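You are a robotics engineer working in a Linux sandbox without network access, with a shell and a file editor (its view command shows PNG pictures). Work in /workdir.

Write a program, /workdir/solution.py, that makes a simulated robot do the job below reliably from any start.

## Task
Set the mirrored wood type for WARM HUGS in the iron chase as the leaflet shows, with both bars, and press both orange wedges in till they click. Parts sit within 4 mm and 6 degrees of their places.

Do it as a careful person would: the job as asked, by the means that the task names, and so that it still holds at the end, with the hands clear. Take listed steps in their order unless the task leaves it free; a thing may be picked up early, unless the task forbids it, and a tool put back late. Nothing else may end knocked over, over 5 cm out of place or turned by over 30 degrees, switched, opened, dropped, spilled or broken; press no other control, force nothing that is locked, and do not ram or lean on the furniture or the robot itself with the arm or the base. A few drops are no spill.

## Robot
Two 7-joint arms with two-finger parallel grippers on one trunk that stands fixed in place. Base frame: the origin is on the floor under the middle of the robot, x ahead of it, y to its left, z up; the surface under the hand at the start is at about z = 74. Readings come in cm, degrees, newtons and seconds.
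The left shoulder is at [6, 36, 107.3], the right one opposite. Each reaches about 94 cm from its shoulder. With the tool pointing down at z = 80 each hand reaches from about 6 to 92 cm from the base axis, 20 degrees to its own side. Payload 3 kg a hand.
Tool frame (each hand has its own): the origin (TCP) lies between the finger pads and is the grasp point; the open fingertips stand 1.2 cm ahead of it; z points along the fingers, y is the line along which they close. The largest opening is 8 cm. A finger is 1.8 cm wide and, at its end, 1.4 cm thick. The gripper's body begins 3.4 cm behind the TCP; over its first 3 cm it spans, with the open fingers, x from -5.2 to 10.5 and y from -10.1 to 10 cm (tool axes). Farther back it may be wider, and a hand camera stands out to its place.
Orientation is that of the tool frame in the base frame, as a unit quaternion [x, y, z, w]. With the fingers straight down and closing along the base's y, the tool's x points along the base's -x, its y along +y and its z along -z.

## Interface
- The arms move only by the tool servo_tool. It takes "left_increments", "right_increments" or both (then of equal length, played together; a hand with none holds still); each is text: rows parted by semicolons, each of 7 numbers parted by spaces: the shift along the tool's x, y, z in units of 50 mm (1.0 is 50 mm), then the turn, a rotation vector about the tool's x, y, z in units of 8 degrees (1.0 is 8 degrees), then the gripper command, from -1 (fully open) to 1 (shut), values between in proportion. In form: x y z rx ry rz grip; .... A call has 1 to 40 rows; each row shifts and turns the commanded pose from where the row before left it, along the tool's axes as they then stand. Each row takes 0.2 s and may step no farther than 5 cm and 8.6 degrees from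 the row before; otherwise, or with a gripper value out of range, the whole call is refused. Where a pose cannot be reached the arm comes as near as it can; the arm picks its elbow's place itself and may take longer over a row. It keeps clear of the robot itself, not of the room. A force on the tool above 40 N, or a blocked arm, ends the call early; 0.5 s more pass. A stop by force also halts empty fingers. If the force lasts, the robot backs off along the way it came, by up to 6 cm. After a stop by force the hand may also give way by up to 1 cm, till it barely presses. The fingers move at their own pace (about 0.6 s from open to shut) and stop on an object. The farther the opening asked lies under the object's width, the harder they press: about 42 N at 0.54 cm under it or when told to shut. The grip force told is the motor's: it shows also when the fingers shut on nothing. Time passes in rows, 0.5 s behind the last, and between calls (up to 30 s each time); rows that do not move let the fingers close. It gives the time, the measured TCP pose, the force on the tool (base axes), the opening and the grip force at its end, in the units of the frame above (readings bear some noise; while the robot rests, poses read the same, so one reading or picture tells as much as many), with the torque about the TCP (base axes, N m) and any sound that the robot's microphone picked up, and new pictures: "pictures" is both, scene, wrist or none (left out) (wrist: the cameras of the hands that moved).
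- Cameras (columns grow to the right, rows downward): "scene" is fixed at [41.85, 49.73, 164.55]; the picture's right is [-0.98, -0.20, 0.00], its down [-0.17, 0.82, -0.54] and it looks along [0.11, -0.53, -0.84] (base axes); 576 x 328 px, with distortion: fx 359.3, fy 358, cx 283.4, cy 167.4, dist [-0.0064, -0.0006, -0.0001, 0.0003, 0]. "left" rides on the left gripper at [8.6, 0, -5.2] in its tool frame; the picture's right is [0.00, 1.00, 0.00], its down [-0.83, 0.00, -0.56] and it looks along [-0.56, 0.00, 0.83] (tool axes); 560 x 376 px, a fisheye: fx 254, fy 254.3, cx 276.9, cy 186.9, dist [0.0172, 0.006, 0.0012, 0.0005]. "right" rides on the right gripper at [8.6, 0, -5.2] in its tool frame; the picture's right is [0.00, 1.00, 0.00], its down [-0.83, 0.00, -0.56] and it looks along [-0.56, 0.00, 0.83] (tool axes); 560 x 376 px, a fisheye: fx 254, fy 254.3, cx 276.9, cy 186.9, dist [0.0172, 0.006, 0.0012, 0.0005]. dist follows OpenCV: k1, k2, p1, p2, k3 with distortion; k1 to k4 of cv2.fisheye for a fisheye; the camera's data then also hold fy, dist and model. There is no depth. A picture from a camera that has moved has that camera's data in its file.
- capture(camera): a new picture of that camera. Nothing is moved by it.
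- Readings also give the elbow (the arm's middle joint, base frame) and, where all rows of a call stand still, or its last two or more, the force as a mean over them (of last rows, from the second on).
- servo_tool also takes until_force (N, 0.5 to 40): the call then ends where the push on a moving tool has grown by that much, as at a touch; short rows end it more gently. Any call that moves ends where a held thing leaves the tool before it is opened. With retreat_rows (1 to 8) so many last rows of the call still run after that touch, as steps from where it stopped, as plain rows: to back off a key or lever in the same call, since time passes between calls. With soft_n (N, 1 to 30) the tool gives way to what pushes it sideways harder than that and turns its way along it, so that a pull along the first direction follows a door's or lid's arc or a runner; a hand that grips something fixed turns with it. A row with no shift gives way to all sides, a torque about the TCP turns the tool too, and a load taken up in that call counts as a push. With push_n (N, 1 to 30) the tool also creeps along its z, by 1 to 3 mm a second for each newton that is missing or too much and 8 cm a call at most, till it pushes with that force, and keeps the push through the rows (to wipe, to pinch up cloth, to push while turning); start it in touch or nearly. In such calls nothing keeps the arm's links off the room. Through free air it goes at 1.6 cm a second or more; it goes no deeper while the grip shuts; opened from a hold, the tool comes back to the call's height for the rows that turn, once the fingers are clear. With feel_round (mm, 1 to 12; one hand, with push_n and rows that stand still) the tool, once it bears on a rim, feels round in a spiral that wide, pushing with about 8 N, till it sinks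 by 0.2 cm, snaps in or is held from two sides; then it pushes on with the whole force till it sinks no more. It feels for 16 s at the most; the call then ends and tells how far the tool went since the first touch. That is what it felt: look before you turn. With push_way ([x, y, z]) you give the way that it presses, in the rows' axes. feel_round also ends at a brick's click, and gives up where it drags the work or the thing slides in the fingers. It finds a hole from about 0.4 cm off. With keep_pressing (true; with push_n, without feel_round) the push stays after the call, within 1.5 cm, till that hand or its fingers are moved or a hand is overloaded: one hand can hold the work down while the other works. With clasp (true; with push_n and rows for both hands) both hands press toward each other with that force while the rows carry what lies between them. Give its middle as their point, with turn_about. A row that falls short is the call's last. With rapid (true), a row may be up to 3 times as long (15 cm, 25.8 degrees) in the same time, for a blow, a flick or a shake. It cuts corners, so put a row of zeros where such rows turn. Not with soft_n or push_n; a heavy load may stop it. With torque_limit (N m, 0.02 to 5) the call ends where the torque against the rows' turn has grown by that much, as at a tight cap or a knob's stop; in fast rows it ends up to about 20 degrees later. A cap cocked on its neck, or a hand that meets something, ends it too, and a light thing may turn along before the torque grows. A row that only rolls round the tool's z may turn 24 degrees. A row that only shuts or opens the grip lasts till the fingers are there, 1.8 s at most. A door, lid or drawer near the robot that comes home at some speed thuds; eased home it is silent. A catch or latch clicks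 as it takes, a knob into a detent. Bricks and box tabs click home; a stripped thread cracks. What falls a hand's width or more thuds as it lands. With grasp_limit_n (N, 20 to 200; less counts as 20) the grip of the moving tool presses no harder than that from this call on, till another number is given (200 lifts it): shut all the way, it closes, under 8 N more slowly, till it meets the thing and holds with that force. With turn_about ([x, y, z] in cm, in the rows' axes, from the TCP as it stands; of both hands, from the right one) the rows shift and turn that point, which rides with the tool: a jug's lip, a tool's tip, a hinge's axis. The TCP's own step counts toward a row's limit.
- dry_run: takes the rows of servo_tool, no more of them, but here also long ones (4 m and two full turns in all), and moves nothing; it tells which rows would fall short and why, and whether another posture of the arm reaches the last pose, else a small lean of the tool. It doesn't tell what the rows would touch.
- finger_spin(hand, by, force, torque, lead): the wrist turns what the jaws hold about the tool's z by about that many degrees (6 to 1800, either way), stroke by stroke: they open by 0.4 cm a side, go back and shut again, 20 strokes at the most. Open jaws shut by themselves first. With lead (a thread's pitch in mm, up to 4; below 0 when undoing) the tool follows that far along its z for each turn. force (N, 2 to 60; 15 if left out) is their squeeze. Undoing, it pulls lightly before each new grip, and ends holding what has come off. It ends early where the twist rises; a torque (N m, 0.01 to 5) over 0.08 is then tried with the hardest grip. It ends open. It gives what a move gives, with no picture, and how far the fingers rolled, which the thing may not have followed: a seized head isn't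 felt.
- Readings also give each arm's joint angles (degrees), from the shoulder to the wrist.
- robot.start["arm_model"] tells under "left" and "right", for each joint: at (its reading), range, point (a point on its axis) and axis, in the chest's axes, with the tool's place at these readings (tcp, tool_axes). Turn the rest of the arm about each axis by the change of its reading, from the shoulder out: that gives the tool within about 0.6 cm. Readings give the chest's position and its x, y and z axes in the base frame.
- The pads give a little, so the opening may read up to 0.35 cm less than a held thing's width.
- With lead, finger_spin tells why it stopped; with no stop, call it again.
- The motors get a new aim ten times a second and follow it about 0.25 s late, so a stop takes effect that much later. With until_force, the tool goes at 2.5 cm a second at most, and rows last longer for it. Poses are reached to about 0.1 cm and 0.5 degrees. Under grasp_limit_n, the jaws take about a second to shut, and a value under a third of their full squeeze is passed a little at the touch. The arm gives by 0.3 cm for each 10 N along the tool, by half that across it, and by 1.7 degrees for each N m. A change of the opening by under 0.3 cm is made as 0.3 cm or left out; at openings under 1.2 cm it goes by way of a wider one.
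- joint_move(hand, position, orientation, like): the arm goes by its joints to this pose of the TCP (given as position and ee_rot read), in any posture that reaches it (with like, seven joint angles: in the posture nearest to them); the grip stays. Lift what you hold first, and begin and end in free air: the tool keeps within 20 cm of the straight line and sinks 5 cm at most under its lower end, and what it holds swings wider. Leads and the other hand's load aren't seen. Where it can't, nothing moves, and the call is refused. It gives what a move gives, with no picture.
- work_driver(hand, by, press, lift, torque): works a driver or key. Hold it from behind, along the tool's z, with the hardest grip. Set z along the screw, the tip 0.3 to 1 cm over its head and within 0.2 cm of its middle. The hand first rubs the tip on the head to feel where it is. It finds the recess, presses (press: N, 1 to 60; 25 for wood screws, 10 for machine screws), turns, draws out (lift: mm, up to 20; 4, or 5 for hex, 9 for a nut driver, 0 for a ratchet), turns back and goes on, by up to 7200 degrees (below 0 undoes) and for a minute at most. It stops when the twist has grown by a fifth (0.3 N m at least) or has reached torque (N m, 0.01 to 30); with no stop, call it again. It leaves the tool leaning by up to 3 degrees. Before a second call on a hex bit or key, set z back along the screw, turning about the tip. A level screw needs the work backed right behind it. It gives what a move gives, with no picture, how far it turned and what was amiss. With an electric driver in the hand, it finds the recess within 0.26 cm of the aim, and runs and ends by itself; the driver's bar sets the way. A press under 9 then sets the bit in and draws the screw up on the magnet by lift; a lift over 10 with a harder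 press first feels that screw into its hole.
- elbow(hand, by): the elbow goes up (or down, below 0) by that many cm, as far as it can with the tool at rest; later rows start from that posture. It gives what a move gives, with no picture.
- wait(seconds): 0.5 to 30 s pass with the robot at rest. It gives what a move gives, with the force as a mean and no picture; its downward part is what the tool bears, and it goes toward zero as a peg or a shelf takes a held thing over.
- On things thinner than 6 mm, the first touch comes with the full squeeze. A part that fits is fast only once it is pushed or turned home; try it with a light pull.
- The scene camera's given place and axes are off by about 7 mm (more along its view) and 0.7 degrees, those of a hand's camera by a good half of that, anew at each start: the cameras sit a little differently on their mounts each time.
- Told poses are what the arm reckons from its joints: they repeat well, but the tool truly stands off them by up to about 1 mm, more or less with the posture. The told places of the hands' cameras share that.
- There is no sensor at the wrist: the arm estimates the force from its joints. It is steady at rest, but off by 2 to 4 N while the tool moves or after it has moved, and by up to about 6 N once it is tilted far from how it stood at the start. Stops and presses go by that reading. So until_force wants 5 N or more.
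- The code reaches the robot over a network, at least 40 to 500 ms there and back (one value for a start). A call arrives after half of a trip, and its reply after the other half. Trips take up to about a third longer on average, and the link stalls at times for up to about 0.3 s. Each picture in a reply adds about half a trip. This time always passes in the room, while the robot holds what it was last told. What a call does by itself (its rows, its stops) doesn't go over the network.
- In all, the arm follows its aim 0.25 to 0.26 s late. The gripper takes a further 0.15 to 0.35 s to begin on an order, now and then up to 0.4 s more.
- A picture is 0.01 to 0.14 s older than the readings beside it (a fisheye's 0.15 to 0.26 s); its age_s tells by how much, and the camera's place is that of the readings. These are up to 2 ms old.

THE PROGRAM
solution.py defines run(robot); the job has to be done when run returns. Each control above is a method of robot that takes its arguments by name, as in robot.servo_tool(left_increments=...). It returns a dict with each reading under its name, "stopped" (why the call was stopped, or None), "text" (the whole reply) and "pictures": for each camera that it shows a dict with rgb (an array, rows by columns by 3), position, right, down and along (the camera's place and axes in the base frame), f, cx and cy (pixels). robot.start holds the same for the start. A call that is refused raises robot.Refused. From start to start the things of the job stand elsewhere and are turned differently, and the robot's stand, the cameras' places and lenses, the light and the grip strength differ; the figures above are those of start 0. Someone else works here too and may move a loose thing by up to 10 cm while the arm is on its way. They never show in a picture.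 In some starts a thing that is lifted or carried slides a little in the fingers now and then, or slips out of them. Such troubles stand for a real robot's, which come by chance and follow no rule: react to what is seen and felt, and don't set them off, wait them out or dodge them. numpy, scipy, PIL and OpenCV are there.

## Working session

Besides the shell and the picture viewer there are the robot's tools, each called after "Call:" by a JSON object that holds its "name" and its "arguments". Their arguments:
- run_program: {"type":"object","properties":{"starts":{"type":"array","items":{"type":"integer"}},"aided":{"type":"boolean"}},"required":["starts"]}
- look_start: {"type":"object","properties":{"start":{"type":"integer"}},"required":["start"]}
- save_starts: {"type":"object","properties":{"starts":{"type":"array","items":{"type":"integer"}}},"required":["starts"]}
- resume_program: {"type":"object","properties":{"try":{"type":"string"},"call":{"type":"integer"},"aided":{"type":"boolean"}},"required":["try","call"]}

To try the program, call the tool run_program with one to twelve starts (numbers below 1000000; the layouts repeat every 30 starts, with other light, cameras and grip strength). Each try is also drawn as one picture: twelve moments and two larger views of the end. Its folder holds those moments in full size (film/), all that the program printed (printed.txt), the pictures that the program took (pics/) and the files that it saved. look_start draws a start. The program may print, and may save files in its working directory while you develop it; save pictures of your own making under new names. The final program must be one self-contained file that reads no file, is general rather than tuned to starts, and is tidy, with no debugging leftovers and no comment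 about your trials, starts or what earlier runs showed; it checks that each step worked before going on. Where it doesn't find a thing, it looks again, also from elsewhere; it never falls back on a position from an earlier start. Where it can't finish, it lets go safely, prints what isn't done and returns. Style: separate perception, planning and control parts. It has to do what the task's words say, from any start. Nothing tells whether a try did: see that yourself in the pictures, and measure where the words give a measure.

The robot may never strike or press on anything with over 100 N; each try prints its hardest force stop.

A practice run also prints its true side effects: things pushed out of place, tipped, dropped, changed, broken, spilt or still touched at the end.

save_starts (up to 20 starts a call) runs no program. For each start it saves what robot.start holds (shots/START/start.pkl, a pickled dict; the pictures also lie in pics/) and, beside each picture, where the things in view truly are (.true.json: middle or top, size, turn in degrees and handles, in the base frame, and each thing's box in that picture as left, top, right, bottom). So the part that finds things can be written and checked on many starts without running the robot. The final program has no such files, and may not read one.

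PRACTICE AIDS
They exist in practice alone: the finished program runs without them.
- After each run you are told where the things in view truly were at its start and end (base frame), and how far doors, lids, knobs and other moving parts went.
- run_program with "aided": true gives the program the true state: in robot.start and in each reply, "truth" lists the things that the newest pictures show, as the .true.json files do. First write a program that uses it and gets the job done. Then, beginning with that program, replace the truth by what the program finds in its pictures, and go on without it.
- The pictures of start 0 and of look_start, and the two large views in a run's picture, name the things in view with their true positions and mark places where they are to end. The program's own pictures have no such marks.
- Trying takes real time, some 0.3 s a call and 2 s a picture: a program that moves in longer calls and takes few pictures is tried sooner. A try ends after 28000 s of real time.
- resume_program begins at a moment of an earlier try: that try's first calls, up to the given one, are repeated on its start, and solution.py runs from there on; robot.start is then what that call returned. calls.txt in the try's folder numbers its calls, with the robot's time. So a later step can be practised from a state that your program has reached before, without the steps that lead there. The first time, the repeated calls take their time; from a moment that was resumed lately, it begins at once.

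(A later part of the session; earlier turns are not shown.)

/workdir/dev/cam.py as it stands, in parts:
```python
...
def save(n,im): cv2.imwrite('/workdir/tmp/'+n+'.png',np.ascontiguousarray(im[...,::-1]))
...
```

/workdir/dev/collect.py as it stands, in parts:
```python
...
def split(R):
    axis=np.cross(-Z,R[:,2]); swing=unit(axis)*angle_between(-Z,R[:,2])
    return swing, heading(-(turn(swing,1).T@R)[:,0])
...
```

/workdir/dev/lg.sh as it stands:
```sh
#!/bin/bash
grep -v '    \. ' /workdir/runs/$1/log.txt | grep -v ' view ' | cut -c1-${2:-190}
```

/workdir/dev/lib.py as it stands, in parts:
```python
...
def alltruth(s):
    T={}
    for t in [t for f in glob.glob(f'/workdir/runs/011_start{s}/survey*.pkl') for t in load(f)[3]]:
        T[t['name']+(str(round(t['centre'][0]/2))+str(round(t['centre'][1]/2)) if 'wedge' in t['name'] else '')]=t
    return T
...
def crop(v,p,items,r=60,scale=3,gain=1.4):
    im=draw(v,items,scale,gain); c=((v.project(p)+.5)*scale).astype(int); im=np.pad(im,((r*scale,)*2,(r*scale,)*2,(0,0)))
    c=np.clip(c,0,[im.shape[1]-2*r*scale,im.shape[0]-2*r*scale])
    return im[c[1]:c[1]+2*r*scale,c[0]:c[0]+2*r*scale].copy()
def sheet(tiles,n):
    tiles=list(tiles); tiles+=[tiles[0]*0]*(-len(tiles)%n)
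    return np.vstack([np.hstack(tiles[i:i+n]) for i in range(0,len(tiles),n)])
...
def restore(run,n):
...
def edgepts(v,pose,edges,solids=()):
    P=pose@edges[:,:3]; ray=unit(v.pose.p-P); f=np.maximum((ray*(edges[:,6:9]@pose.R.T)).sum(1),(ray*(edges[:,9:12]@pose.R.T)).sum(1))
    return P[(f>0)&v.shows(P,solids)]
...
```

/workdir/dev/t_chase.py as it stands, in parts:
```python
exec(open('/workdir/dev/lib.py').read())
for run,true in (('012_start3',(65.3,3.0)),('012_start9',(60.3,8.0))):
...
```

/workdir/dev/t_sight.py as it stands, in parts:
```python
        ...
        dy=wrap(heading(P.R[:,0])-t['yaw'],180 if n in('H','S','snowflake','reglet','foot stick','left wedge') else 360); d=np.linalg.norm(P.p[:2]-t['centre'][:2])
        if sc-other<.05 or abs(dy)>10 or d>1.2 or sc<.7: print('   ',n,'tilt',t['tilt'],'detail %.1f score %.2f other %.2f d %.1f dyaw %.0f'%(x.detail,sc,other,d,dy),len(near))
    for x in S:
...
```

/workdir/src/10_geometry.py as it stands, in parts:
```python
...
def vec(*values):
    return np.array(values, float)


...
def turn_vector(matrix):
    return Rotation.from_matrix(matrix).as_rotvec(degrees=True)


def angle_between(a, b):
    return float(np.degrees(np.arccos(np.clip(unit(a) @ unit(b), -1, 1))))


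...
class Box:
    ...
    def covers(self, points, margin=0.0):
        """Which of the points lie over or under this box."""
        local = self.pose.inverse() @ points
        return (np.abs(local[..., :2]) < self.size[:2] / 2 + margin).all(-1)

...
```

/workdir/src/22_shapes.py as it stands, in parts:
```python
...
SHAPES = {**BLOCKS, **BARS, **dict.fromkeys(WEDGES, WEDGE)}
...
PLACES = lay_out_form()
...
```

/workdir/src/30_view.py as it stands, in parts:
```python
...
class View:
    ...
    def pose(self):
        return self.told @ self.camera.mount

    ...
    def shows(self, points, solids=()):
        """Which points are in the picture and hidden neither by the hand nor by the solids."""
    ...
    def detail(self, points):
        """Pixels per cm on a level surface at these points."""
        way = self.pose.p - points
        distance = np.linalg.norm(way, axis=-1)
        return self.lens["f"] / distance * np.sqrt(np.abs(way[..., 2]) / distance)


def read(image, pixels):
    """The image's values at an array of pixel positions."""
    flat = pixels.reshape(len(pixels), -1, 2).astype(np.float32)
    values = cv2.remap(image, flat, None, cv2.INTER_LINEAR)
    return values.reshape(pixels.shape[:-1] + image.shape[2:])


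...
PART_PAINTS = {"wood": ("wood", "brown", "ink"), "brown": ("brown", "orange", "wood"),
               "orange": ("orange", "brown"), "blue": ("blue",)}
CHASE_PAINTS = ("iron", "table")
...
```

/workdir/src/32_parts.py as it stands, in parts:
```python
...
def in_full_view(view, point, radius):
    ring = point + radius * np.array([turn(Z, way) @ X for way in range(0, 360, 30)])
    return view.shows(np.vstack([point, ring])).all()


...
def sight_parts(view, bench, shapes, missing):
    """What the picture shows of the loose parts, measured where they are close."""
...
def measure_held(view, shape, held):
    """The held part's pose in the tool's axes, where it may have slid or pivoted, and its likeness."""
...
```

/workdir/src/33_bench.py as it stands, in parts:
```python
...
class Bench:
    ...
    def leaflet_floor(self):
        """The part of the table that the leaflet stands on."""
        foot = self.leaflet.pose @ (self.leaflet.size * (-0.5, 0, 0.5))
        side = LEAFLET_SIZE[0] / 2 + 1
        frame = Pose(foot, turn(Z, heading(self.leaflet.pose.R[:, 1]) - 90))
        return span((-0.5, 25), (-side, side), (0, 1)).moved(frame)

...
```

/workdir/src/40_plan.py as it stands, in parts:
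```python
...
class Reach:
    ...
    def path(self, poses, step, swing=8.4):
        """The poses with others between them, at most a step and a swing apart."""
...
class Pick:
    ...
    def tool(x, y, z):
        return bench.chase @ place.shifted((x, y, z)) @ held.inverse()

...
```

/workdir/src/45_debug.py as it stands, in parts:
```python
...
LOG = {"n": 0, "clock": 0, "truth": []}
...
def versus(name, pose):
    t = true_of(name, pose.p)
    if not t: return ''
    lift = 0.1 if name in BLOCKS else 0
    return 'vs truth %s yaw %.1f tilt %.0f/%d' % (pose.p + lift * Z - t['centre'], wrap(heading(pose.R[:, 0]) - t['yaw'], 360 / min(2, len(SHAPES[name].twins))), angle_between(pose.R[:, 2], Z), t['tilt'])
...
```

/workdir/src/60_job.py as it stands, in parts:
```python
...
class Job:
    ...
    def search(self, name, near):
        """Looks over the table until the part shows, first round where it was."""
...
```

```bash
cd /workdir && cat > dev/t_hold.py <<'EOF'
exec(open('/workdir/dev/lib.py').read())
import re
pat=sys.argv[1]; rows=[]
for d in sorted(glob.glob('/workdir/runs/'+(sys.argv[2] if len(sys.argv)>2 else '01[34]')+'_start*')):
    run=d.split('/')[-1]
    if not os.path.exists(d+'/log.txt'): continue
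    L=open(d+'/log.txt').read().split('\n')
    for i,l in enumerate(L):
        if re.search('HOLD '+pat,l) and ' view ' in L[i-1]:
            n=int(L[i-1].split()[2]); v,B=restore(run,n); name=B.in_hand
            if 'HOLD' in ''.join(L[max(0,i-9):i-1]): continue
            s,h=measure_held(v,SHAPES[name],v.held); p=v.tool@h
            LOG['truth']=v.truth or []
            print(run[2:].replace('_start','/'),n,name[:5],'%.2f'%s,h.p-v.held.p,'%.0f'%turn_vector(h.R@v.held.R.T)[1],versus(name,p)[9:])
EOF
python dev/t_hold.py '(left|right) wedge' > tmp/h0.txt; sed -i 's/"orange": ("orange", "brown"), "blue"/"orange": ("orange", "brown", "ink"), "blue"/' src/30_view.py; python dev/t_hold.py '(left|right) wedge' > tmp/h1.txt; paste <(cut -c1-78 tmp/h0.txt | awk '{printf "%-80s\n",$0}') <(cut -d' ' -f4- tmp/h1.txt) | sed 's/yaw [-0-9.]* //g; s/tilt //g; s/  */ /g'
```

```text
3/3 80 left 0.66 [ 0.07 0.02 -0.02] 0 [-0.08 0.07 0.07] 90/90 	 0.90 [ 0.08 0.02 -0.02] 0 [-0.08 0.07 0.08] 90/90
3/3 82 left 0.86 [-0.01 0.01 -0.04] 2 [0.05 0.03 0.06] 92/90 	 0.86 [-0.01 0.01 -0.04] 2 [0.05 0.03 0.06] 92/90
3/3 84 left 0.60 [ 0.09 -0.03 -0.08] -0 [-0.08 -0.07 0.15] 0/0 	 0.64 [ 0.09 -0.03 -0.08] -0 [-0.08 -0.07 0.15] 0/0
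3/3 87 right 0.77 [ 0.05 0.02 -0.04] -1 [-0.03 0.1 0.04] 89/ 	0.76 [ 0.06 0.02 -0.05] -1 [-0.02 0.1 0.05] 89/90
3/3 89 right 0.83 [-0.25 0.01 0.09] 8 [ 0.08 -0. -0.21] 98/9 	0.83 [-0.25 0.01 0.09] 8 [ 0.08 0. -0.21] 98/90
3/3 91 right 0.61 [0.03 0.04 0.12] 0 [-0.12 0.07 0.09] 0/0 	0.73 [0.05 0.04 0.11] 0 [-0.13 0.07 0.1 ] 0/0
3/4 77 left 0.91 [ 0.05 -0.01 -0.09] -0 [0. 0.09 0.17] 90/90 	 0.91 [ 0.05 -0.01 -0.09] -0 [0. 0.09 0.17] 90/90
3/4 79 left 0.86 [-0.09 -0. -0.02] 6 [ 0.07 0.03 -0.01] 96/90 	 0.86 [-0.09 -0. -0.02] 5 [ 0.07 0.03 -0.01] 95/90
3/4 81 left 0.77 [ 0.06 -0.03 -0.09] -0 [ 0.04 -0.03 0.11] 1/0 	 0.73 [ 0.06 -0.03 -0.09] -1 [ 0.04 -0.02 0.11] 1/0
3/4 85 right 0.81 [ 0.13 0.02 -0.1 ] 0 [-0.08 -0.15 0.21] 90/9 	0.81 [ 0.13 0.02 -0.1 ] 0 [-0.08 -0.15 0.21] 90/90
3/4 87 right 0.89 [ 0.1 0.02 -0.07] -1 [ 0.04 -0. 0.21] 89/ 	0.90 [ 0.1 0.02 -0.07] -1 [ 0.04 -0. 0.21] 89/90
3/4 89 right 0.86 [ 0.03 0.03 -0.09] 0 [ 0.17 -0.07 0.21] 90/90 	0.86 [ 0.03 0.03 -0.09] 0 [ 0.17 -0.07 0.21] 90/90
3/4 91 right 0.78 [ 0.19 0.05 -0.22] -0 [-0.08 -0.08 0.33] 0/0 	0.70 [ 0.19 0.03 -0.23] -0 [-0.08 -0.1 0.33] 0/0
3/9 70 left 0.73 [0.15 0. 0.12] 23 [-0.05 -0.05 -0.19] 113/90 	 0.82 [ 0.09 -0. -0.14] -0 [-0.02 -0.08 0.07] 90/90
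3/9 72 left 0.86 [ 0.01 0.02 -0.09] 0 [ 0.11 -0.04 0.09] 90/9 	 0.86 [ 0.01 0.02 -0.09] 0 [ 0.11 -0.04 0.09] 90/90
3/9 74 left 0.79 [ 0.1 -0.04 -0.11] 0 [ 0.1 -0.04 0.1 ] 0/0 	 0.77 [ 0.1 -0.04 -0.1 ] 0 [ 0.11 -0.04 0.1 ] 0/0
3/9 77 right 0.75 [ 0.04 -0.05 -0.03] -1 [ 0.08 -0.1 -0. ] 89/9 	0.74 [ 0.04 -0.05 -0.03] -1 [ 0.08 -0.1 -0. ] 89/90
3/9 79 right 0.77 [ 0.2 0.01 -0.15] -0 [ 0.02 -0.17 0.22] 90/9 	0.76 [-0.27 0.02 0.18] 8 [ 0.07 -0.16 -0.34] 98/90
3/9 81 right 0.79 [ 0.12 0.04 -0.13] -0 [-0.06 -0.07 0.08] 0/0 	0.77 [ 0.11 0.04 -0.12] -0 [-0.06 -0.07 0.08] 0/0
3/9 85 left 0.60 [0.4 0.01 0.34] -6 [-0.17 -0.07 0.21] 75/1 	 0.58 [ 0.9 0. -0.16] -8 [-0.75 -0.07 0.64] 73/1
3/9 87 left 0.80 [-0.18 -0.02 -0.1 ] -0 [ 0.07 -0.02 0.15] 0/0 	 0.71 [-0.18 -0.02 -0.11] -0 [ 0.06 -0.02 0.15] 1/0
4/2 74 left 0.87 [ 0.01 -0.01 -0.02] 1 [0.01 0.04 0.13] 90/90 	 0.87 [ 0.01 -0.01 -0.02] 1 [0.01 0.04 0.13] 90/90
4/2 76 left 0.85 [-0.01 0.03 0.02] 5 [-0.01 -0.02 -0.03] 95/90 	 0.85 [-0.07 0.03 0.06] 6 [-0. -0.02 -0.1 ] 96/90
4/2 78 left 0.60 [ 0.07 0.04 -0.19] -1 [-0.12 -0.02 0.19] 1/0 	 0.65 [ 0.06 0.04 -0.17] -0 [-0.1 -0.03 0.18] 1/0
4/2 87 left 0.61 [ 0.11 0.01 -0.12] -0 [-0.08 0. 0.15] 0/0 	 0.67 [ 0.11 0.01 -0.13] -0 [-0.09 -0. 0.16] 0/0
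4/2 90 right 0.79 [ 0.1 -0.01 -0.09] 0 [-0.01 -0.03 0.16] 90/90 	0.77 [ 0.1 -0.01 -0.09] 0 [-0.01 -0.03 0.16] 90/90
4/2 92 right 0.83 [ 0.06 0. -0.07] 4 [0.08 0.05 0.06] 94/90 	0.83 [ 0.06 0. -0.07] 4 [0.08 0.05 0.06] 94/90
4/2 94 right 0.66 [-0.18 -0.04 0.41] -25 [ 0.16 -0.01 -0.41] 25/ 	0.74 [ 0.02 -0.04 -0.13] -1 [-0.03 -0.01 0.14] 1/0
4/2 97 right 0.56 [-0.1 0. 0.35] 23 [ 0.12 -0.17 -0.31] 113/ 	0.52 [ 0.01 0. -0.11] -0 [ 0.01 -0.16 0.16] 90/90
4/2 99 right 0.82 [ 0.08 0.03 -0. ] 3 [-0.02 0.03 0.05] 93/9 	0.83 [-0.17 0.01 0.19] 9 [-0.01 0.01 -0.27] 99/90
4/2 101 right 0.65 [-0.15 -0.03 0.39] -25 [ 0.15 -0.01 -0.35] 25 	0.70 [-0. -0.04 -0.13] -0 [ 0.01 -0.02 0.16] 0/0
4/2 104 right 0.59 [-0.03 0.04 -0.08] -1 [ 0.03 -0.01 0.07] 89/ 	0.65 [-0.06 0.03 -0.04] -0 [ 0.06 -0.02 0.04] 90/90
4/2 106 right 0.86 [-0.02 0.02 -0.07] 3 [-0.01 -0.01 0.03] 93/ 	0.86 [-0.01 0.02 -0.08] 3 [-0.01 -0.01 0.04] 93/90
4/2 108 right 0.64 [ 0.06 0.05 -0.11] -0 [-0.03 -0. 0.09] 0/ 	0.75 [ 0.1 0.04 -0.14] -0 [-0.07 -0. 0.12] 0/0
4/2 112 right 0.47 [ 0.59 -0.02 0.05] -8 [-0.52 -0.02 0.53] 73/ 	0.55 [ 0.46 -0. 0.25] -5 [-0.36 -0. 0.35] 77/0
4/2 114 right 0.68 [-0.22 -0. 0.44] -26 [ 0.16 0.03 -0.5 ] 26 	0.78 [ 0.02 0. -0.15] -1 [-0.07 0.03 0.09] 1/0
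4/2 117 right 0.58 [ 0. 0.05 -0.09] -0 [-0. -0.02 0.09] 90/ 	0.64 [-0.01 0.05 -0.07] -0 [ 0.01 -0.03 0.08] 90/90
4/2 119 right 0.84 [ 0.01 -0.02 -0.02] 4 [0.04 0. 0.05] 94/90 	0.84 [ 0.02 -0.02 -0.03] 3 [0.05 0.01 0.07] 93/90
4/2 121 right 0.69 [-0.24 -0.02 0.46] -26 [ 0.2 0. -0.5] 26/0 	0.77 [ 0.01 -0.02 -0.15] -1 [-0.05 0.01 0.11] 1/0
4/25 83 left 0.95 [ 0.05 0.02 -0.1 ] -0 [0.01 0.02 0.14] 90/90 	 0.95 [ 0.05 0.02 -0.1 ] -0 [0.01 0.02 0.14] 90/90
4/25 85 left 0.84 [ 0.09 0.01 -0.16] -9 [0.1 0.1 0.21] 81/90 	 0.84 [ 0.09 0.01 -0.16] -9 [0.1 0.1 0.21] 81/90
4/25 87 left 0.79 [ 0.01 -0.01 -0.07] -0 [ 0.06 -0. 0.13] 0/ 	 0.75 [ 0.01 -0.01 -0.06] -0 [ 0.07 -0.01 0.13] 0/0
4/25 94 left 0.77 [ 0. -0.02 -0.02] -0 [ 0.12 -0.05 0.02] 0/ 	 0.73 [-0. -0.02 -0.02] -0 [ 0.12 -0.05 0.02] 0/1
4/25 97 right 0.88 [-0.02 0.06 0.13] -0 [-0.22 -0.1 -0.09] 90 	0.88 [-0.02 0.06 0.13] -0 [-0.22 -0.1 -0.09] 90/90
4/25 99 right 0.77 [0.04 0.03 0.01] 0 [-0.21 -0.27 0.02] 90/90 	0.73 [0.04 0.03 0.01] 0 [-0.21 -0.27 0.02] 90/90
4/25 101 right 0.75 [-0.11 0.02 -0.1 ] -13 [-0.06 -0.18 0.04] 	0.75 [-0.16 0.03 -0.06] -14 [-0.06 -0.18 -0.03] 76/90
4/25 103 right 0.77 [-0.03 0.06 0.1 ] -0 [-0.19 -0.16 -0.03] 0/ 	0.74 [-0.02 0.05 0.09] -1 [-0.2 -0.17 -0.02] 0/0
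4/5 77 left 0.90 [ 0.08 0.06 -0.09] -0 [-0.01 0.02 0.17] 90/ 	 0.90 [ 0.09 0.06 -0.09] -0 [-0.01 0.02 0.17] 90/90
4/5 79 left 0.80 [ 0.11 -0.01 -0.09] -0 [ 0. -0.06 0.1 ] 90/9 	 0.79 [ 0.1 -0.01 -0.09] -1 [ 0.01 -0.05 0.09] 89/90
4/5 81 left 0.84 [ 0.12 0.02 -0.08] -0 [-0.05 0.01 0.09] 90/9 	 0.84 [ 0.11 0.02 -0.07] -0 [-0.05 0.01 0.09] 90/90
4/5 83 left 0.88 [ 0.02 -0. 0.02] 4 [ 0.03 -0.02 -0. ] 94/90 	 0.88 [ 0.02 -0. 0.02] 4 [ 0.03 -0.02 -0. ] 94/90
4/5 85 left 0.71 [ 0.09 0.04 -0.13] -1 [0.04 0.06 0.14] 1/0 	 0.68 [ 0.09 0.03 -0.13] -1 [0.04 0.06 0.14] 1/0
4/5 89 right 0.82 [ 0.09 -0.05 -0.11] 1 [0.03 0. 0.11] 91/90 	0.82 [ 0.1 -0.05 -0.11] 0 [ 0.03 -0. 0.11] 90/90
4/5 91 right 0.84 [ 0.11 0. -0.13] -1 [-0.06 -0.08 0.18] 1/0 	0.82 [ 0.11 0. -0.12] -1 [-0.06 -0.08 0.18] 1/0
```

```bash
cd /workdir && dev/lg.sh 014_start11 170 | awk '/SET foot stick/{f=1} f{print}' | sed -n '14,40p'; grep BENCH runs/014_start11/log.txt; grep -B3 -A8 'SIGHT W' runs/014_start11/log.txt | grep -v '    \. ' | cut -c1-170 | head -20; echo; dev/lg.sh 014_start22 170 | awk '/SET R/{f=1} f{print}' | head; grep BENCH runs/014_start22/log.txt;
```

```text
 625.2 SIGHT left wedge none
 680.1 SETBACK left wedge the left wedge is not to be seen
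 737.9 SETBACK left wedge the left wedge is not to be seen
 795.4 SETBACK left wedge the left wedge is not to be seen
 857.0 SETBACK left wedge the left wedge is not to be seen
 915.8 SETBACK left wedge the left wedge is not to be seen
 975.0 SETBACK left wedge the left wedge is not to be seen
1034.7 SETBACK left wedge the left wedge is not to be seen
1092.5 SETBACK left wedge the left wedge is not to be seen
1153.0 SETBACK left wedge the left wedge is not to be seen
1208.7 SETBACK left wedge the left wedge is not to be seen
1268.1 SETBACK left wedge the left wedge is not to be seen
1327.9 SETBACK left wedge the left wedge is not to be seen
1391.1 SETBACK left wedge the left wedge is not to be seen
1456.4 SETBACK left wedge the left wedge is not to be seen
 100.8 BENCH [65.75 13.   74.3 ] [35.  72.5  0.6] [70.36 13.03 75.  ] [('left wedge', 0.59), ('foot stick', 0.97), ('fir', 0.87), ('W', 0.86), ('S', 0.9), ('R', 0.9), ('reglet', 0.91), ('right wedge', 0.9), (None, 0.59), ('M', 0.87), ('snowflake', 0.78), ('H', 0.91), ('G', 0.88), ('A', 0.87), ('heart', 0.91), ('U', 0.86)]
 238.9 view 40 right
 238.9 SIGHT W 0.94 12.74 [ 82.65 -16.35  75.66] 99.55 0.01 vs truth [ 0.15  0.05 -0.04] yaw -0.4 tilt 0/0 [0.94]
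 241.6 view 41 right
 241.6 SIGHT W 0.95 12.88 [ 82.64 -16.34  75.66] 99.82 0.02 vs truth [ 0.14  0.06 -0.04] yaw -0.2 tilt 0/0 [0.95]
 244.3 view 42 right
 244.3 SIGHT W 0.95 12.99 [ 82.62 -16.33  75.66] 99.79 0.02 vs truth [ 0.12  0.07 -0.04] yaw -0.2 tilt 0/0 [0.95]
 247.0 view 43 right
 247.0 SIGHT W 0.95 12.90 [ 82.6  -16.36  75.66] 99.65 0.01 vs truth [ 0.1   0.04 -0.04] yaw -0.4 tilt 0/0 [0.95]
 247.0 SETBACK W the W is not to be made out
 252.2 view 44 right
 252.2 SIGHT W 0.96 13.16 [ 82.63 -16.38  75.66] 99.77 0.02 vs truth [ 0.13  0.02 -0.04] yaw -0.2 tilt 0/0 [0.96]
 252.2 PICK W right move [ 82.32 -16.44  76.97] ([  2.54 -14.8    0.  ] 9.77) 53.58
 260.6 view 45 right
 260.6 HOLD W 0.79 [-0.01 -0.05 -0.13] [-0.14 -1.33  0.02] vs truth [ 0.11 -0.03  0.09] yaw -0.2 tilt 1/0
--
 278.4 view 46 left
 278.4 SIGHT W 0.89 14.57 [71.8  -4.95 75.65] 29.89 0.03 vs truth [ 0.1   0.05 -0.05] yaw -0.1 tilt 0/0 [0.89]
 278.4 PICK W left set [71.8  -4.95 77.1 ] ([ 0.02 -0.02  0.  ] 29.89) 4.24
 290.1 view 47 left

 281.4 SET R 0.98 [-0.01 -0.04  0.  ] [ 0.16  0.03 -1.09] vs truth [0.13 0.07 0.08] yaw -1.1 tilt 0/0
 357.9 SETBACK A the A is not to be seen
 438.7 SETBACK A the A is not to be seen
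 514.5 SETBACK A the A is not to be seen
 590.9 SETBACK A the A is not to be seen
 666.1 SETBACK A the A is not to be seen
 742.6 SETBACK A the A is not to be seen
 817.5 SETBACK A the A is not to be seen
 894.0 SETBACK A the A is not to be seen
 972.7 SETBACK A the A is not to be seen
 111.4 BENCH [65.75  8.25 74.43] [35.  72.   0.6] [70.34  8.02 75.13] [('foot stick', 1.0), ('right wedge', 0.9), ('R', 0.88), ('U', 0.88), ('W', 0.86), ('S', 0.91), ('fir', 0.89), ('reglet', 0.84), ('snowflake', 0.83), ('M', 0.9), ('H', 0.83), ('heart', 0.92), ('left wedge', 0.85), ('G', 0.87), ('A', 0.78)]
```

```bash
cd /workdir && cat > dev/t_lost.py <<'EOF'
exec(open('/workdir/dev/lib.py').read())
run,key,idx=sys.argv[1],sys.argv[2],vec(*map(float,sys.argv[3].split(','))); ns=eval(sys.argv[4])
tiles=[]
for n in ns:
    v,B=restore(run,n)
    if B is None or not v.shows(idx[None])[0]: continue
    names=[k for k in PLACES if k not in B.form and k!=B.in_hand]
    shape=SHAPES[key]
    F=sight_parts(v,B,list(dict.fromkeys(SHAPES[k] for k in names)),[shape] if shape.loops else [])
    near=[s for s in F if np.linalg.norm(s.pose.p-idx)<3]
    print(n,'detail %.1f'%v.detail(idx),'full',in_full_view(v,idx,2.3),'leaf',B.leaflet_floor().covers(idx),'table',B.table.covers(idx),[([k for k in SHAPES if SHAPES[k] is s.shape][0],round(float(s.score),2),s.pose.p,round(angle_between(s.pose.R[:,2],Z))) for s in near],'known',[(s.name,round(float(s.score),2)) for s in B.sightings if np.linalg.norm(s.pose.p-idx)<3])
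    tiles.append(crop(v,idx,[(edgepts(v,s.pose,s.shape.edges),(0,255,0)) for s in near],r=50,scale=3))
save('a',sheet(tiles[:10],5))
EOF
grep -E '^ *625.2 view' runs/014_start11/log.txt; grep -B2 'SIGHT left wedge none' runs/014_start11/log.txt | cut -c1-100;  python dev/t_lost.py 014_start11 'left wedge' 46.6,4.0,74.7 'range(84,100)'
```

```text
 625.2 view 80 left
 625.2    . l [46.2   4.08 81.18] [-0.03 -0.02  0.01] 0.3 F [ 0.4 -0.4  0.6] w 7.96    
 625.2 view 80 left
 625.2 SIGHT left wedge none
84 detail 5.9 full True leaf False table True [] known []
85 detail 6.1 full True leaf False table True [] known []
86 detail 5.3 full True leaf False table True [] known []
```

```bash
cd /workdir && python dev/t_lost.py 014_start11 'left wedge' 46.6,4.0,74.7 '[13,14,15,19,20,21,22,23,24,25,26,27,28,29,80,81,82,83]'
```

```text
29 detail 3.7 full True leaf False table True [] known [('left wedge', 0.59)]
80 detail 15.1 full True leaf False table True [] known [('left wedge', 0.59)]
81 detail 10.4 full True leaf False table True [] known []
82 detail 8.9 full True leaf False table True [] known []
83 detail 6.8 full True leaf False table True [] known []
```

View /workdir/tmp/a.png

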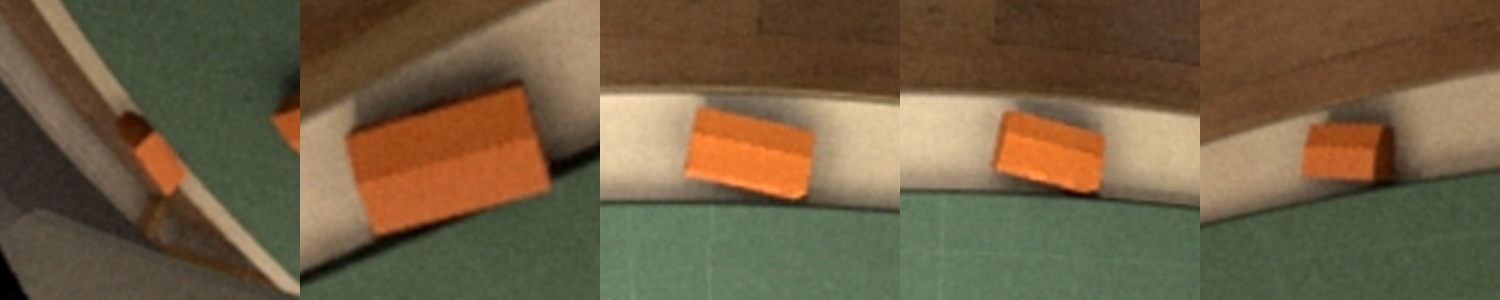

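```bash
cd /workdir && grep -E 'calibrated' runs/014_start22/log.txt | cut -c1-150; grep -m1 -n ' 6 stopped' runs/014_start22/log.txt | cut -c1-140; grep -h -m1 ' 6 stopped' runs/014_start{0,2,5,11,16,25,29}/log.txt | cut -c1-90; python dev/t_lost.py 014_start22 A 84.4,35.2,75.5 'range(28,62)'
```

```text
  54.9 calibrated left [70.44  8.05 75.13] 0.89 [ 0.14  0.16 -0.23] [0.21 0.29 0.01]
  80.3 calibrated right [70.34  8.02 75.13] 0.89 [-0.29  0.28 -0.2 ] [-0.33 -0.04  0.1 ]
39:  53.7    . l [70.44 10.06 74.7 ] [ 0.02 -0.02  1.65] 0.3 F [0.  1.  0.5] w 2.96 6 stopped in row 12 (left hand): the force on the tool c
  45.1    . r [60.33 -3.96 74.63] [ 0.02 -0.03  1.67] 0.3 F [-0.5 -1.1  0.7] w 3.04 6 stop
  48.0    . l [65.28 10.01 74.57] [ 0.02 -0.05  1.65] 0.2 F [ 0.5  0.7 -1.6] w 3.02 6 stop
  52.9    . r [65.36 -4.03 74.68] [ 0.02 -0.02  1.56] 0.2 F [-0.7 -2.3  0.7] w 2.95 6 stop
  49.9    . l [70.34 15.05 74.74] [ 0.02 -0.05  1.48] 0.2 F [ 0.1 -1.7  0.4] w 3.00 6 stop
  47.4    . r [50.36 -4.02 74.72] [0.05 0.   1.54] 0.2 F [ 1.9 -0.6  1.8] w 3.00 6 stopped
  47.8    . l [60.38  4.99 74.77] [0.03 0.03 1.49] 0.3 F [-1.5  0.7  0.7] w 3.03 6 stopped
  45.3    . r [65.34 -4.05 74.69] [ 0.09 -0.04  1.55] 0.2 F [1.2 0.3 2. ] w 2.99 6 stopped
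29 detail 5.4 full True leaf False table True [] known [(None, 0.77)]
41 detail 3.4 full True leaf False table True [] known [(None, 0.77)]
42 detail 3.2 full True leaf False table True [] known [(None, 0.77)]
43 detail 6.4 full True leaf False table True [('A', 0.8, array([84.24, 35.42, 75.41]), 20)] known [(None, 0.77)]
44 detail 6.4 full True leaf False table True [('A', 0.8, array([84.27, 35.35, 75.41]), 20)] known [(None, 0.77)]
46 detail 2.5 full False leaf False table True [] known [(None, 0.77)]
47 detail 3.5 full False leaf False table True [] known [(None, 0.77)]
48 detail 3.7 full True leaf False table True [] known [(None, 0.77)]
51 detail 1.8 full True leaf False table True [] known [(None, 0.77)]
52 detail 1.8 full True leaf False table True [] known [(None, 0.77)]
53 detail 6.7 full True leaf False table True [('A', 0.79, array([84.56, 34.88, 75.42]), 20)] known [(None, 0.77)]
54 detail 6.0 full True leaf False table True [('A', 0.79, array([84.36, 35.21, 75.5 ]), 20)] known [(None, 0.77)]
55 detail 3.7 full True leaf False table True [] known [(None, 0.77)]
56 detail 3.7 full True leaf False table True [] known [(None, 0.77)]
57 detail 3.4 full True leaf False table True [] known [(None, 0.77)]
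58 detail 3.2 full True leaf False table True [] known [(None, 0.77)]
59 detail 6.4 full True leaf False table True [('A', 0.77, array([84.45, 35.42, 75.45]), 20)] known [(None, 0.77)]
60 detail 6.4 full True leaf False table True [('A', 0.82, array([84.48, 35.4 , 75.45]), 20)] known [(None, 0.77)]
```

View /workdir/tmp/a.png

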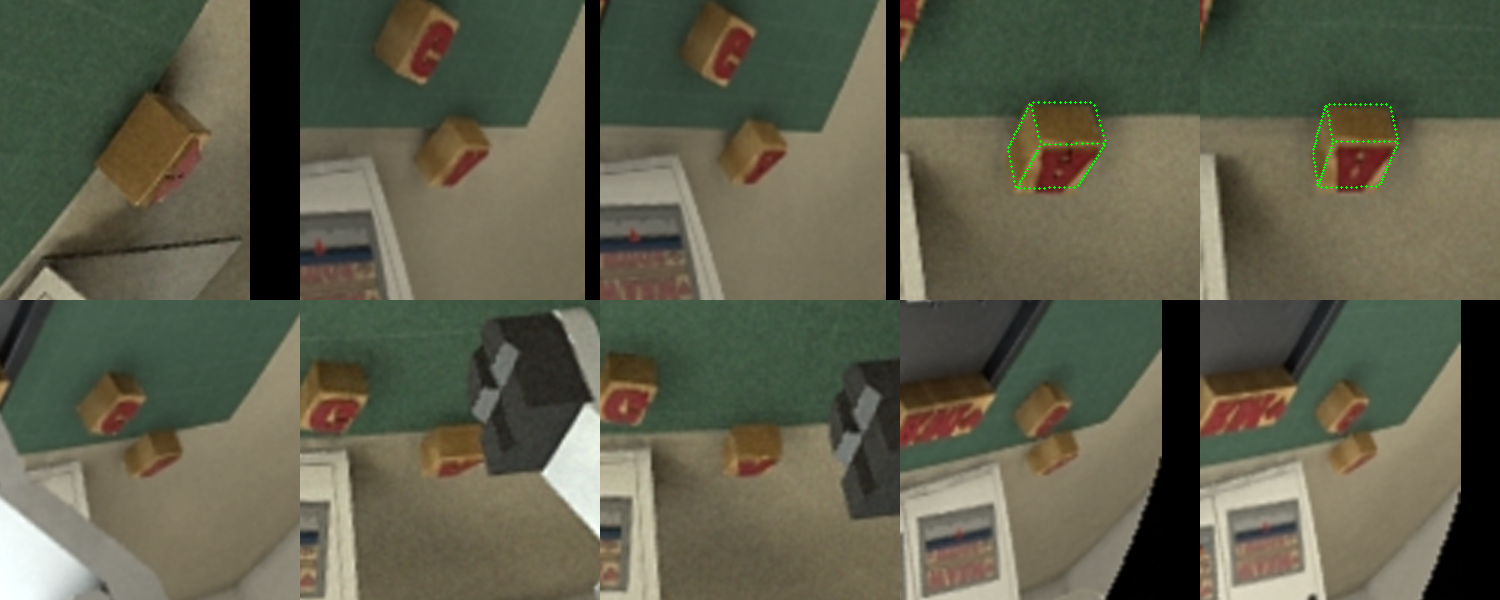

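```bash
cd /workdir && grep -B2 'SET snowflake 0.41' runs/014_start16/log.txt | cut -c1-150; grep -A3 'SET snowflake 0.41' runs/014_start16/log.txt | cut -c1-150;  dev/lg.sh 014_start16 150 | awk '/SET foot stick/{f=1} f{print}' | head -22; grep -B1 -A1 -E 'chase .*' runs/014_start16/log.txt | grep -A2 view | grep -B2 'SET heart' | tail -3 | cut -c1-100
```

```text
 383.9 view 53 left
 383.9 chase [0.01 0.02 0.01] 0.07 0.91
 383.9 SET snowflake 0.41 [-0.18 -0.25  0.  ] [ 0.06 -0.01  1.38] vs truth [ 0.32 -0.1  -0.01] yaw 0.4 tilt 0/0
 383.9 SET snowflake 0.41 [-0.18 -0.25  0.  ] [ 0.06 -0.01  1.38] vs truth [ 0.32 -0.1  -0.01] yaw 0.4 tilt 0/0
 385.2    . l [49.31  4.14 83.74] [0.01 0.   0.02] 0.4 F [-1.   1.5 -2.2] w 8.02    
 386.0    . l [49.31  4.14 83.75] [ 0.01  0.   -0.02] 0.4 F [-1.   1.5 -2.2] w 8.02    
 386.0 view 54 left
 596.2 SET foot stick 0.77 [-0.06 -0.04  0.01] [-0.08  0.05  0.2 ] vs truth [0.06 0.04 0.1 ] yaw -0.7 tilt 0/0
 598.3 chase [-0.03  0.02 -0.03] 0.24 0.87
 598.3 SET heart 0.99 [ 0.03  0.01 -0.02] [-0.1   0.05 -0.11] vs truth [ 0.09  0.05 -0.04] yaw 0.1 tilt 0/0
 598.3 SET M 0.94 [ 0.02 -0.01 -0.01] [-0.11  0.05 -0.04] vs truth [ 0.09  0.03 -0.04] yaw 0.2 tilt 0/0
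 598.3 SET R 0.92 [ 0.02 -0.03 -0.01] [-0.11  0.05 -0.59] vs truth [ 0.1   0.01 -0.04] yaw -0.3 tilt 0/0
 598.3 SET A 0.95 [ 0.01 -0.06  0.  ] [-0.11  0.05 -0.12] vs truth [ 0.11 -0.03 -0.04] yaw 0.1 tilt 0/0
 598.3 SET W 0.97 [-0.01 -0.07  0.01] [-0.12  0.05 -0.46] vs truth [ 0.   -0.03 -0.03] yaw -0.2 tilt 0/0
 598.3 SET snowflake 0.92 [-0.07  0.04 -0.01] [-0.12  0.05  0.03] vs truth [ 0.09  0.05 -0.04] yaw -0.7 tilt 0/0
 598.3 SET S 0.92 [-0.04  0.   -0.01] [-0.11  0.05 -0.07] vs truth [ 0.13  0.06 -0.04] yaw -0.8 tilt 0/0
 598.3 SET G 0.91 [-0.05 -0.02 -0.  ] [-0.11  0.05 -0.24] vs truth [ 0.04  0.04 -0.04] yaw -1.0 tilt 0/0
 598.3 SET U 0.93 [ 0.22 -0.16 -0.41] [-4.75 -8.61  0.02] vs truth [ 0.32 -0.09 -0.46] yaw -1.1 tilt 10/0
 598.3 SET H 0.89 [-0.02 -0.05  0.01] [-0.11  0.05 -0.11] vs truth [ 0.08  0.01 -0.04] yaw -0.9 tilt 0/0
 598.3 SET fir 1.00 [-0.02 -0.21  0.01] [-0.1   0.05  0.24] vs truth [-0.01  0.   -0.04] yaw -0.5 tilt 0/0
 603.6 SIGHT U none
 650.6 SETBACK U the U is not to be seen
 669.7 SIGHT U none
 715.8 SETBACK U the U is not to be seen
 766.5 SETBACK U the U is not to be seen
 819.5 SETBACK U the U is not to be seen
 874.2 SETBACK U the U is not to be seen
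 929.0 SETBACK U the U is not to be seen
 984.8 SETBACK U the U is not to be seen
 598.3 view 75 right
 598.3 chase [-0.03  0.02 -0.03] 0.24 0.87
 598.3 SET heart 0.99 [ 0.03  0.01 -0.02] [-0.1   0.05 -0.11] vs truth [ 0.09  0.05 -0.04] yaw 0.1 t
```

```bash
cd /workdir && for f in runs/01[234]_start*/log.txt; do grep -B3 -E '    \. .*(left the tool)' $f | cut -c1-120 | sed "s|^|${f:5:11} |" ; done | sed 's/  */ /g'; grep -c 'slipped' runs/01[234]_start*/log.txt | tr '\n' ' '; echo; grep -h HOLD runs/01[34]_start*/log.txt | grep -v wedge | tr -d '[]' | awk '{o=($3=="foot")?1:0; x=$(5+o); z=$(7+o); r=$(9+o); if (x*x>0.06 || z*z>0.04 || r*r>16) print}' | cut -c1-140
```

```text
013_start3/ 282.0 . r [ 72.43 -15.57 79.23] [0.09 0.04 0.15] 0.2 F [-0.8 -1.9 -0.6] w 5.81 
013_start3/ 283.8 . r [ 72.43 -15.57 77.03] [-0.07 -0.12 -0.12] 0.4 F [-0.1 -0.9 1. ] w 5.81 8 
013_start3/ 285.9 . r [ 72.43 -15.57 77.03] [-0.07 -0.11 -0.11] 0.4 F [-0.1 -1.1 1.1] w 3.92 
013_start3/ 287.1 . r [ 72.43 -15.57 81.03] [-0.1 -0.03 -0.19] 0.3 F [-0.4 -1.1 -1.6] w 2.94 stopped in row 3 (right hand): t
013_start3/ --
013_start3/ 298.9 . r [ 72.52 -16.12 77.03] [-0. -0.01 0.05] 0.1 F [ 1. 0.7 -0.6] w 5.81 8 
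013_start3/ 300.1 . r [ 72.52 -16.12 77.03] [-0. -0.02 0.05] 0.1 F [ 1. 0.7 -0.6] w 3.92 
013_start3/ 301.2 . r [ 72.52 -16.12 81.03] [ 0.04 0.01 -0.04] 0.0 F [-0.5 -1.3 -1.3] w 4.00 
013_start3/ 301.6 . r [ 72.53 -16.12 81.02] [0.04 0.02 0.01] 0.0 F [-1. -0.4 -1.3] w 2.94 stopped in row 1 (right hand): the 
014_start25 431.2 . l [48.8 36.98 77.29] [-0.01 -0.05 0.08] 0.4 F [-1.6 1.6 -0.1] w 5.40 8 
014_start25 433.0 . l [48.8 36.98 77.29] [-0. -0.05 0.03] 0.4 F [-1.1 -0.6 0.6] w 3.51 
014_start25 434.2 . l [48.8 36.98 81.04] [0.02 0.02 0. ] 0.3 F [-0.5 0.3 0.5] w 3.51 
014_start25 435.3 . l [59.06 8.95 81.04] [-7.66 20.72 -0.03] 29.3 F [-1.8 0.3 1. ] w 2.52 stopped in row 3 (left hand): the 
014_start5/ 824.8 . r [ 57.99 -22.99 78.45] [-0.09 -0.01 -0.02] 0.3 F [ 3.8 -2.6 0.3] w 5.40 
014_start5/ 826.8 . r [ 57.99 -22.99 76.25] [-0.11 -0.04 -0.03] 0.3 F [ 2. -0.1 0.6] w 5.40 8 
014_start5/ 828.8 . r [ 57.99 -22.99 76.25] [-0.09 -0.03 -0.01] 0.2 F [ 2.1 -0.1 0.6] w 3.50 
014_start5/ 830.6 . r [ 57.99 -22.99 81.02] [-0.1 -0.07 0.08] 0.4 F [ 2.9 -1.1 0.5] w 2.83 stopped in row 4 (right hand): t
runs/012_start3/log.txt:0 runs/012_start9/log.txt:0 runs/013_start0/log.txt:0 runs/013_start3/log.txt:0 runs/013_start4/log.txt:0 runs/013_start9/log.txt:0 runs/014_start0/log.txt:0 runs/014_start11/log.txt:0 runs/014_start16/log.txt:0 runs/014_start2/log.txt:0 runs/014_start22/log.txt:0 runs/014_start25/log.txt:0 runs/014_start29/log.txt:0 runs/014_start5/log.txt:0 
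 616.9 HOLD foot stick 0.85 0.31 0.05 0.02  0.09 -0.71 -0.04 vs truth -0.05 -0.01 -0.01 yaw -0.4 tilt 1/1
 548.2 HOLD foot stick 0.91  0.4  -0.09  0.   -0.31 -0.26 -0.01 vs truth  0.07 -0.08 -0.02 yaw -0.1 tilt 0/0
 409.3 HOLD S 0.67 0.07 0.02 0.03  0.02  6.63 -0.11 vs truth  0.06  0.07 -0.03 yaw 0.7 tilt 7/0
 531.4 HOLD H 0.92 0.04 0.01 0.37 -0.02 -1.11 -0.03 vs truth -0.02 -0.02  0.04 yaw 0.0 tilt 1/1
 560.1 HOLD fir 0.79 -0.   -0.01  0.27  0.11  0.93 -0.04 vs truth  0.03  0.12 -0.01 yaw 0.1 tilt 1/1
 250.8 HOLD A 0.75  0.22 -0.03 -0.35  0.04 -2.83 -0.2  vs truth -0.04 -0.04  0.19 yaw -1.1 tilt 3/0
 569.3 HOLD foot stick 0.90  0.71 -0.02 -0.   -0.05 -0.42 -0.06 vs truth  0.04 -0.01  0.01 yaw 0.2 tilt 1/0
 601.3 HOLD foot stick 0.91 -0.25 -0.03 -0.    0.06 -0.3   0.35 vs truth  0.02 -0.19  0.01 yaw -0.3 tilt 0/0
 351.9 HOLD reglet 0.73  0.49 -0.    0.   -0.03  2.55 -0.04 vs truth 0.01 0.34 0.08 yaw -1.7 tilt 135/46
 371.9 HOLD reglet 0.84 0.25 0.05 0.    0.11 -0.52 -0.03 vs truth -0.12  0.09  0.08 yaw 0.1 tilt 0/1
```

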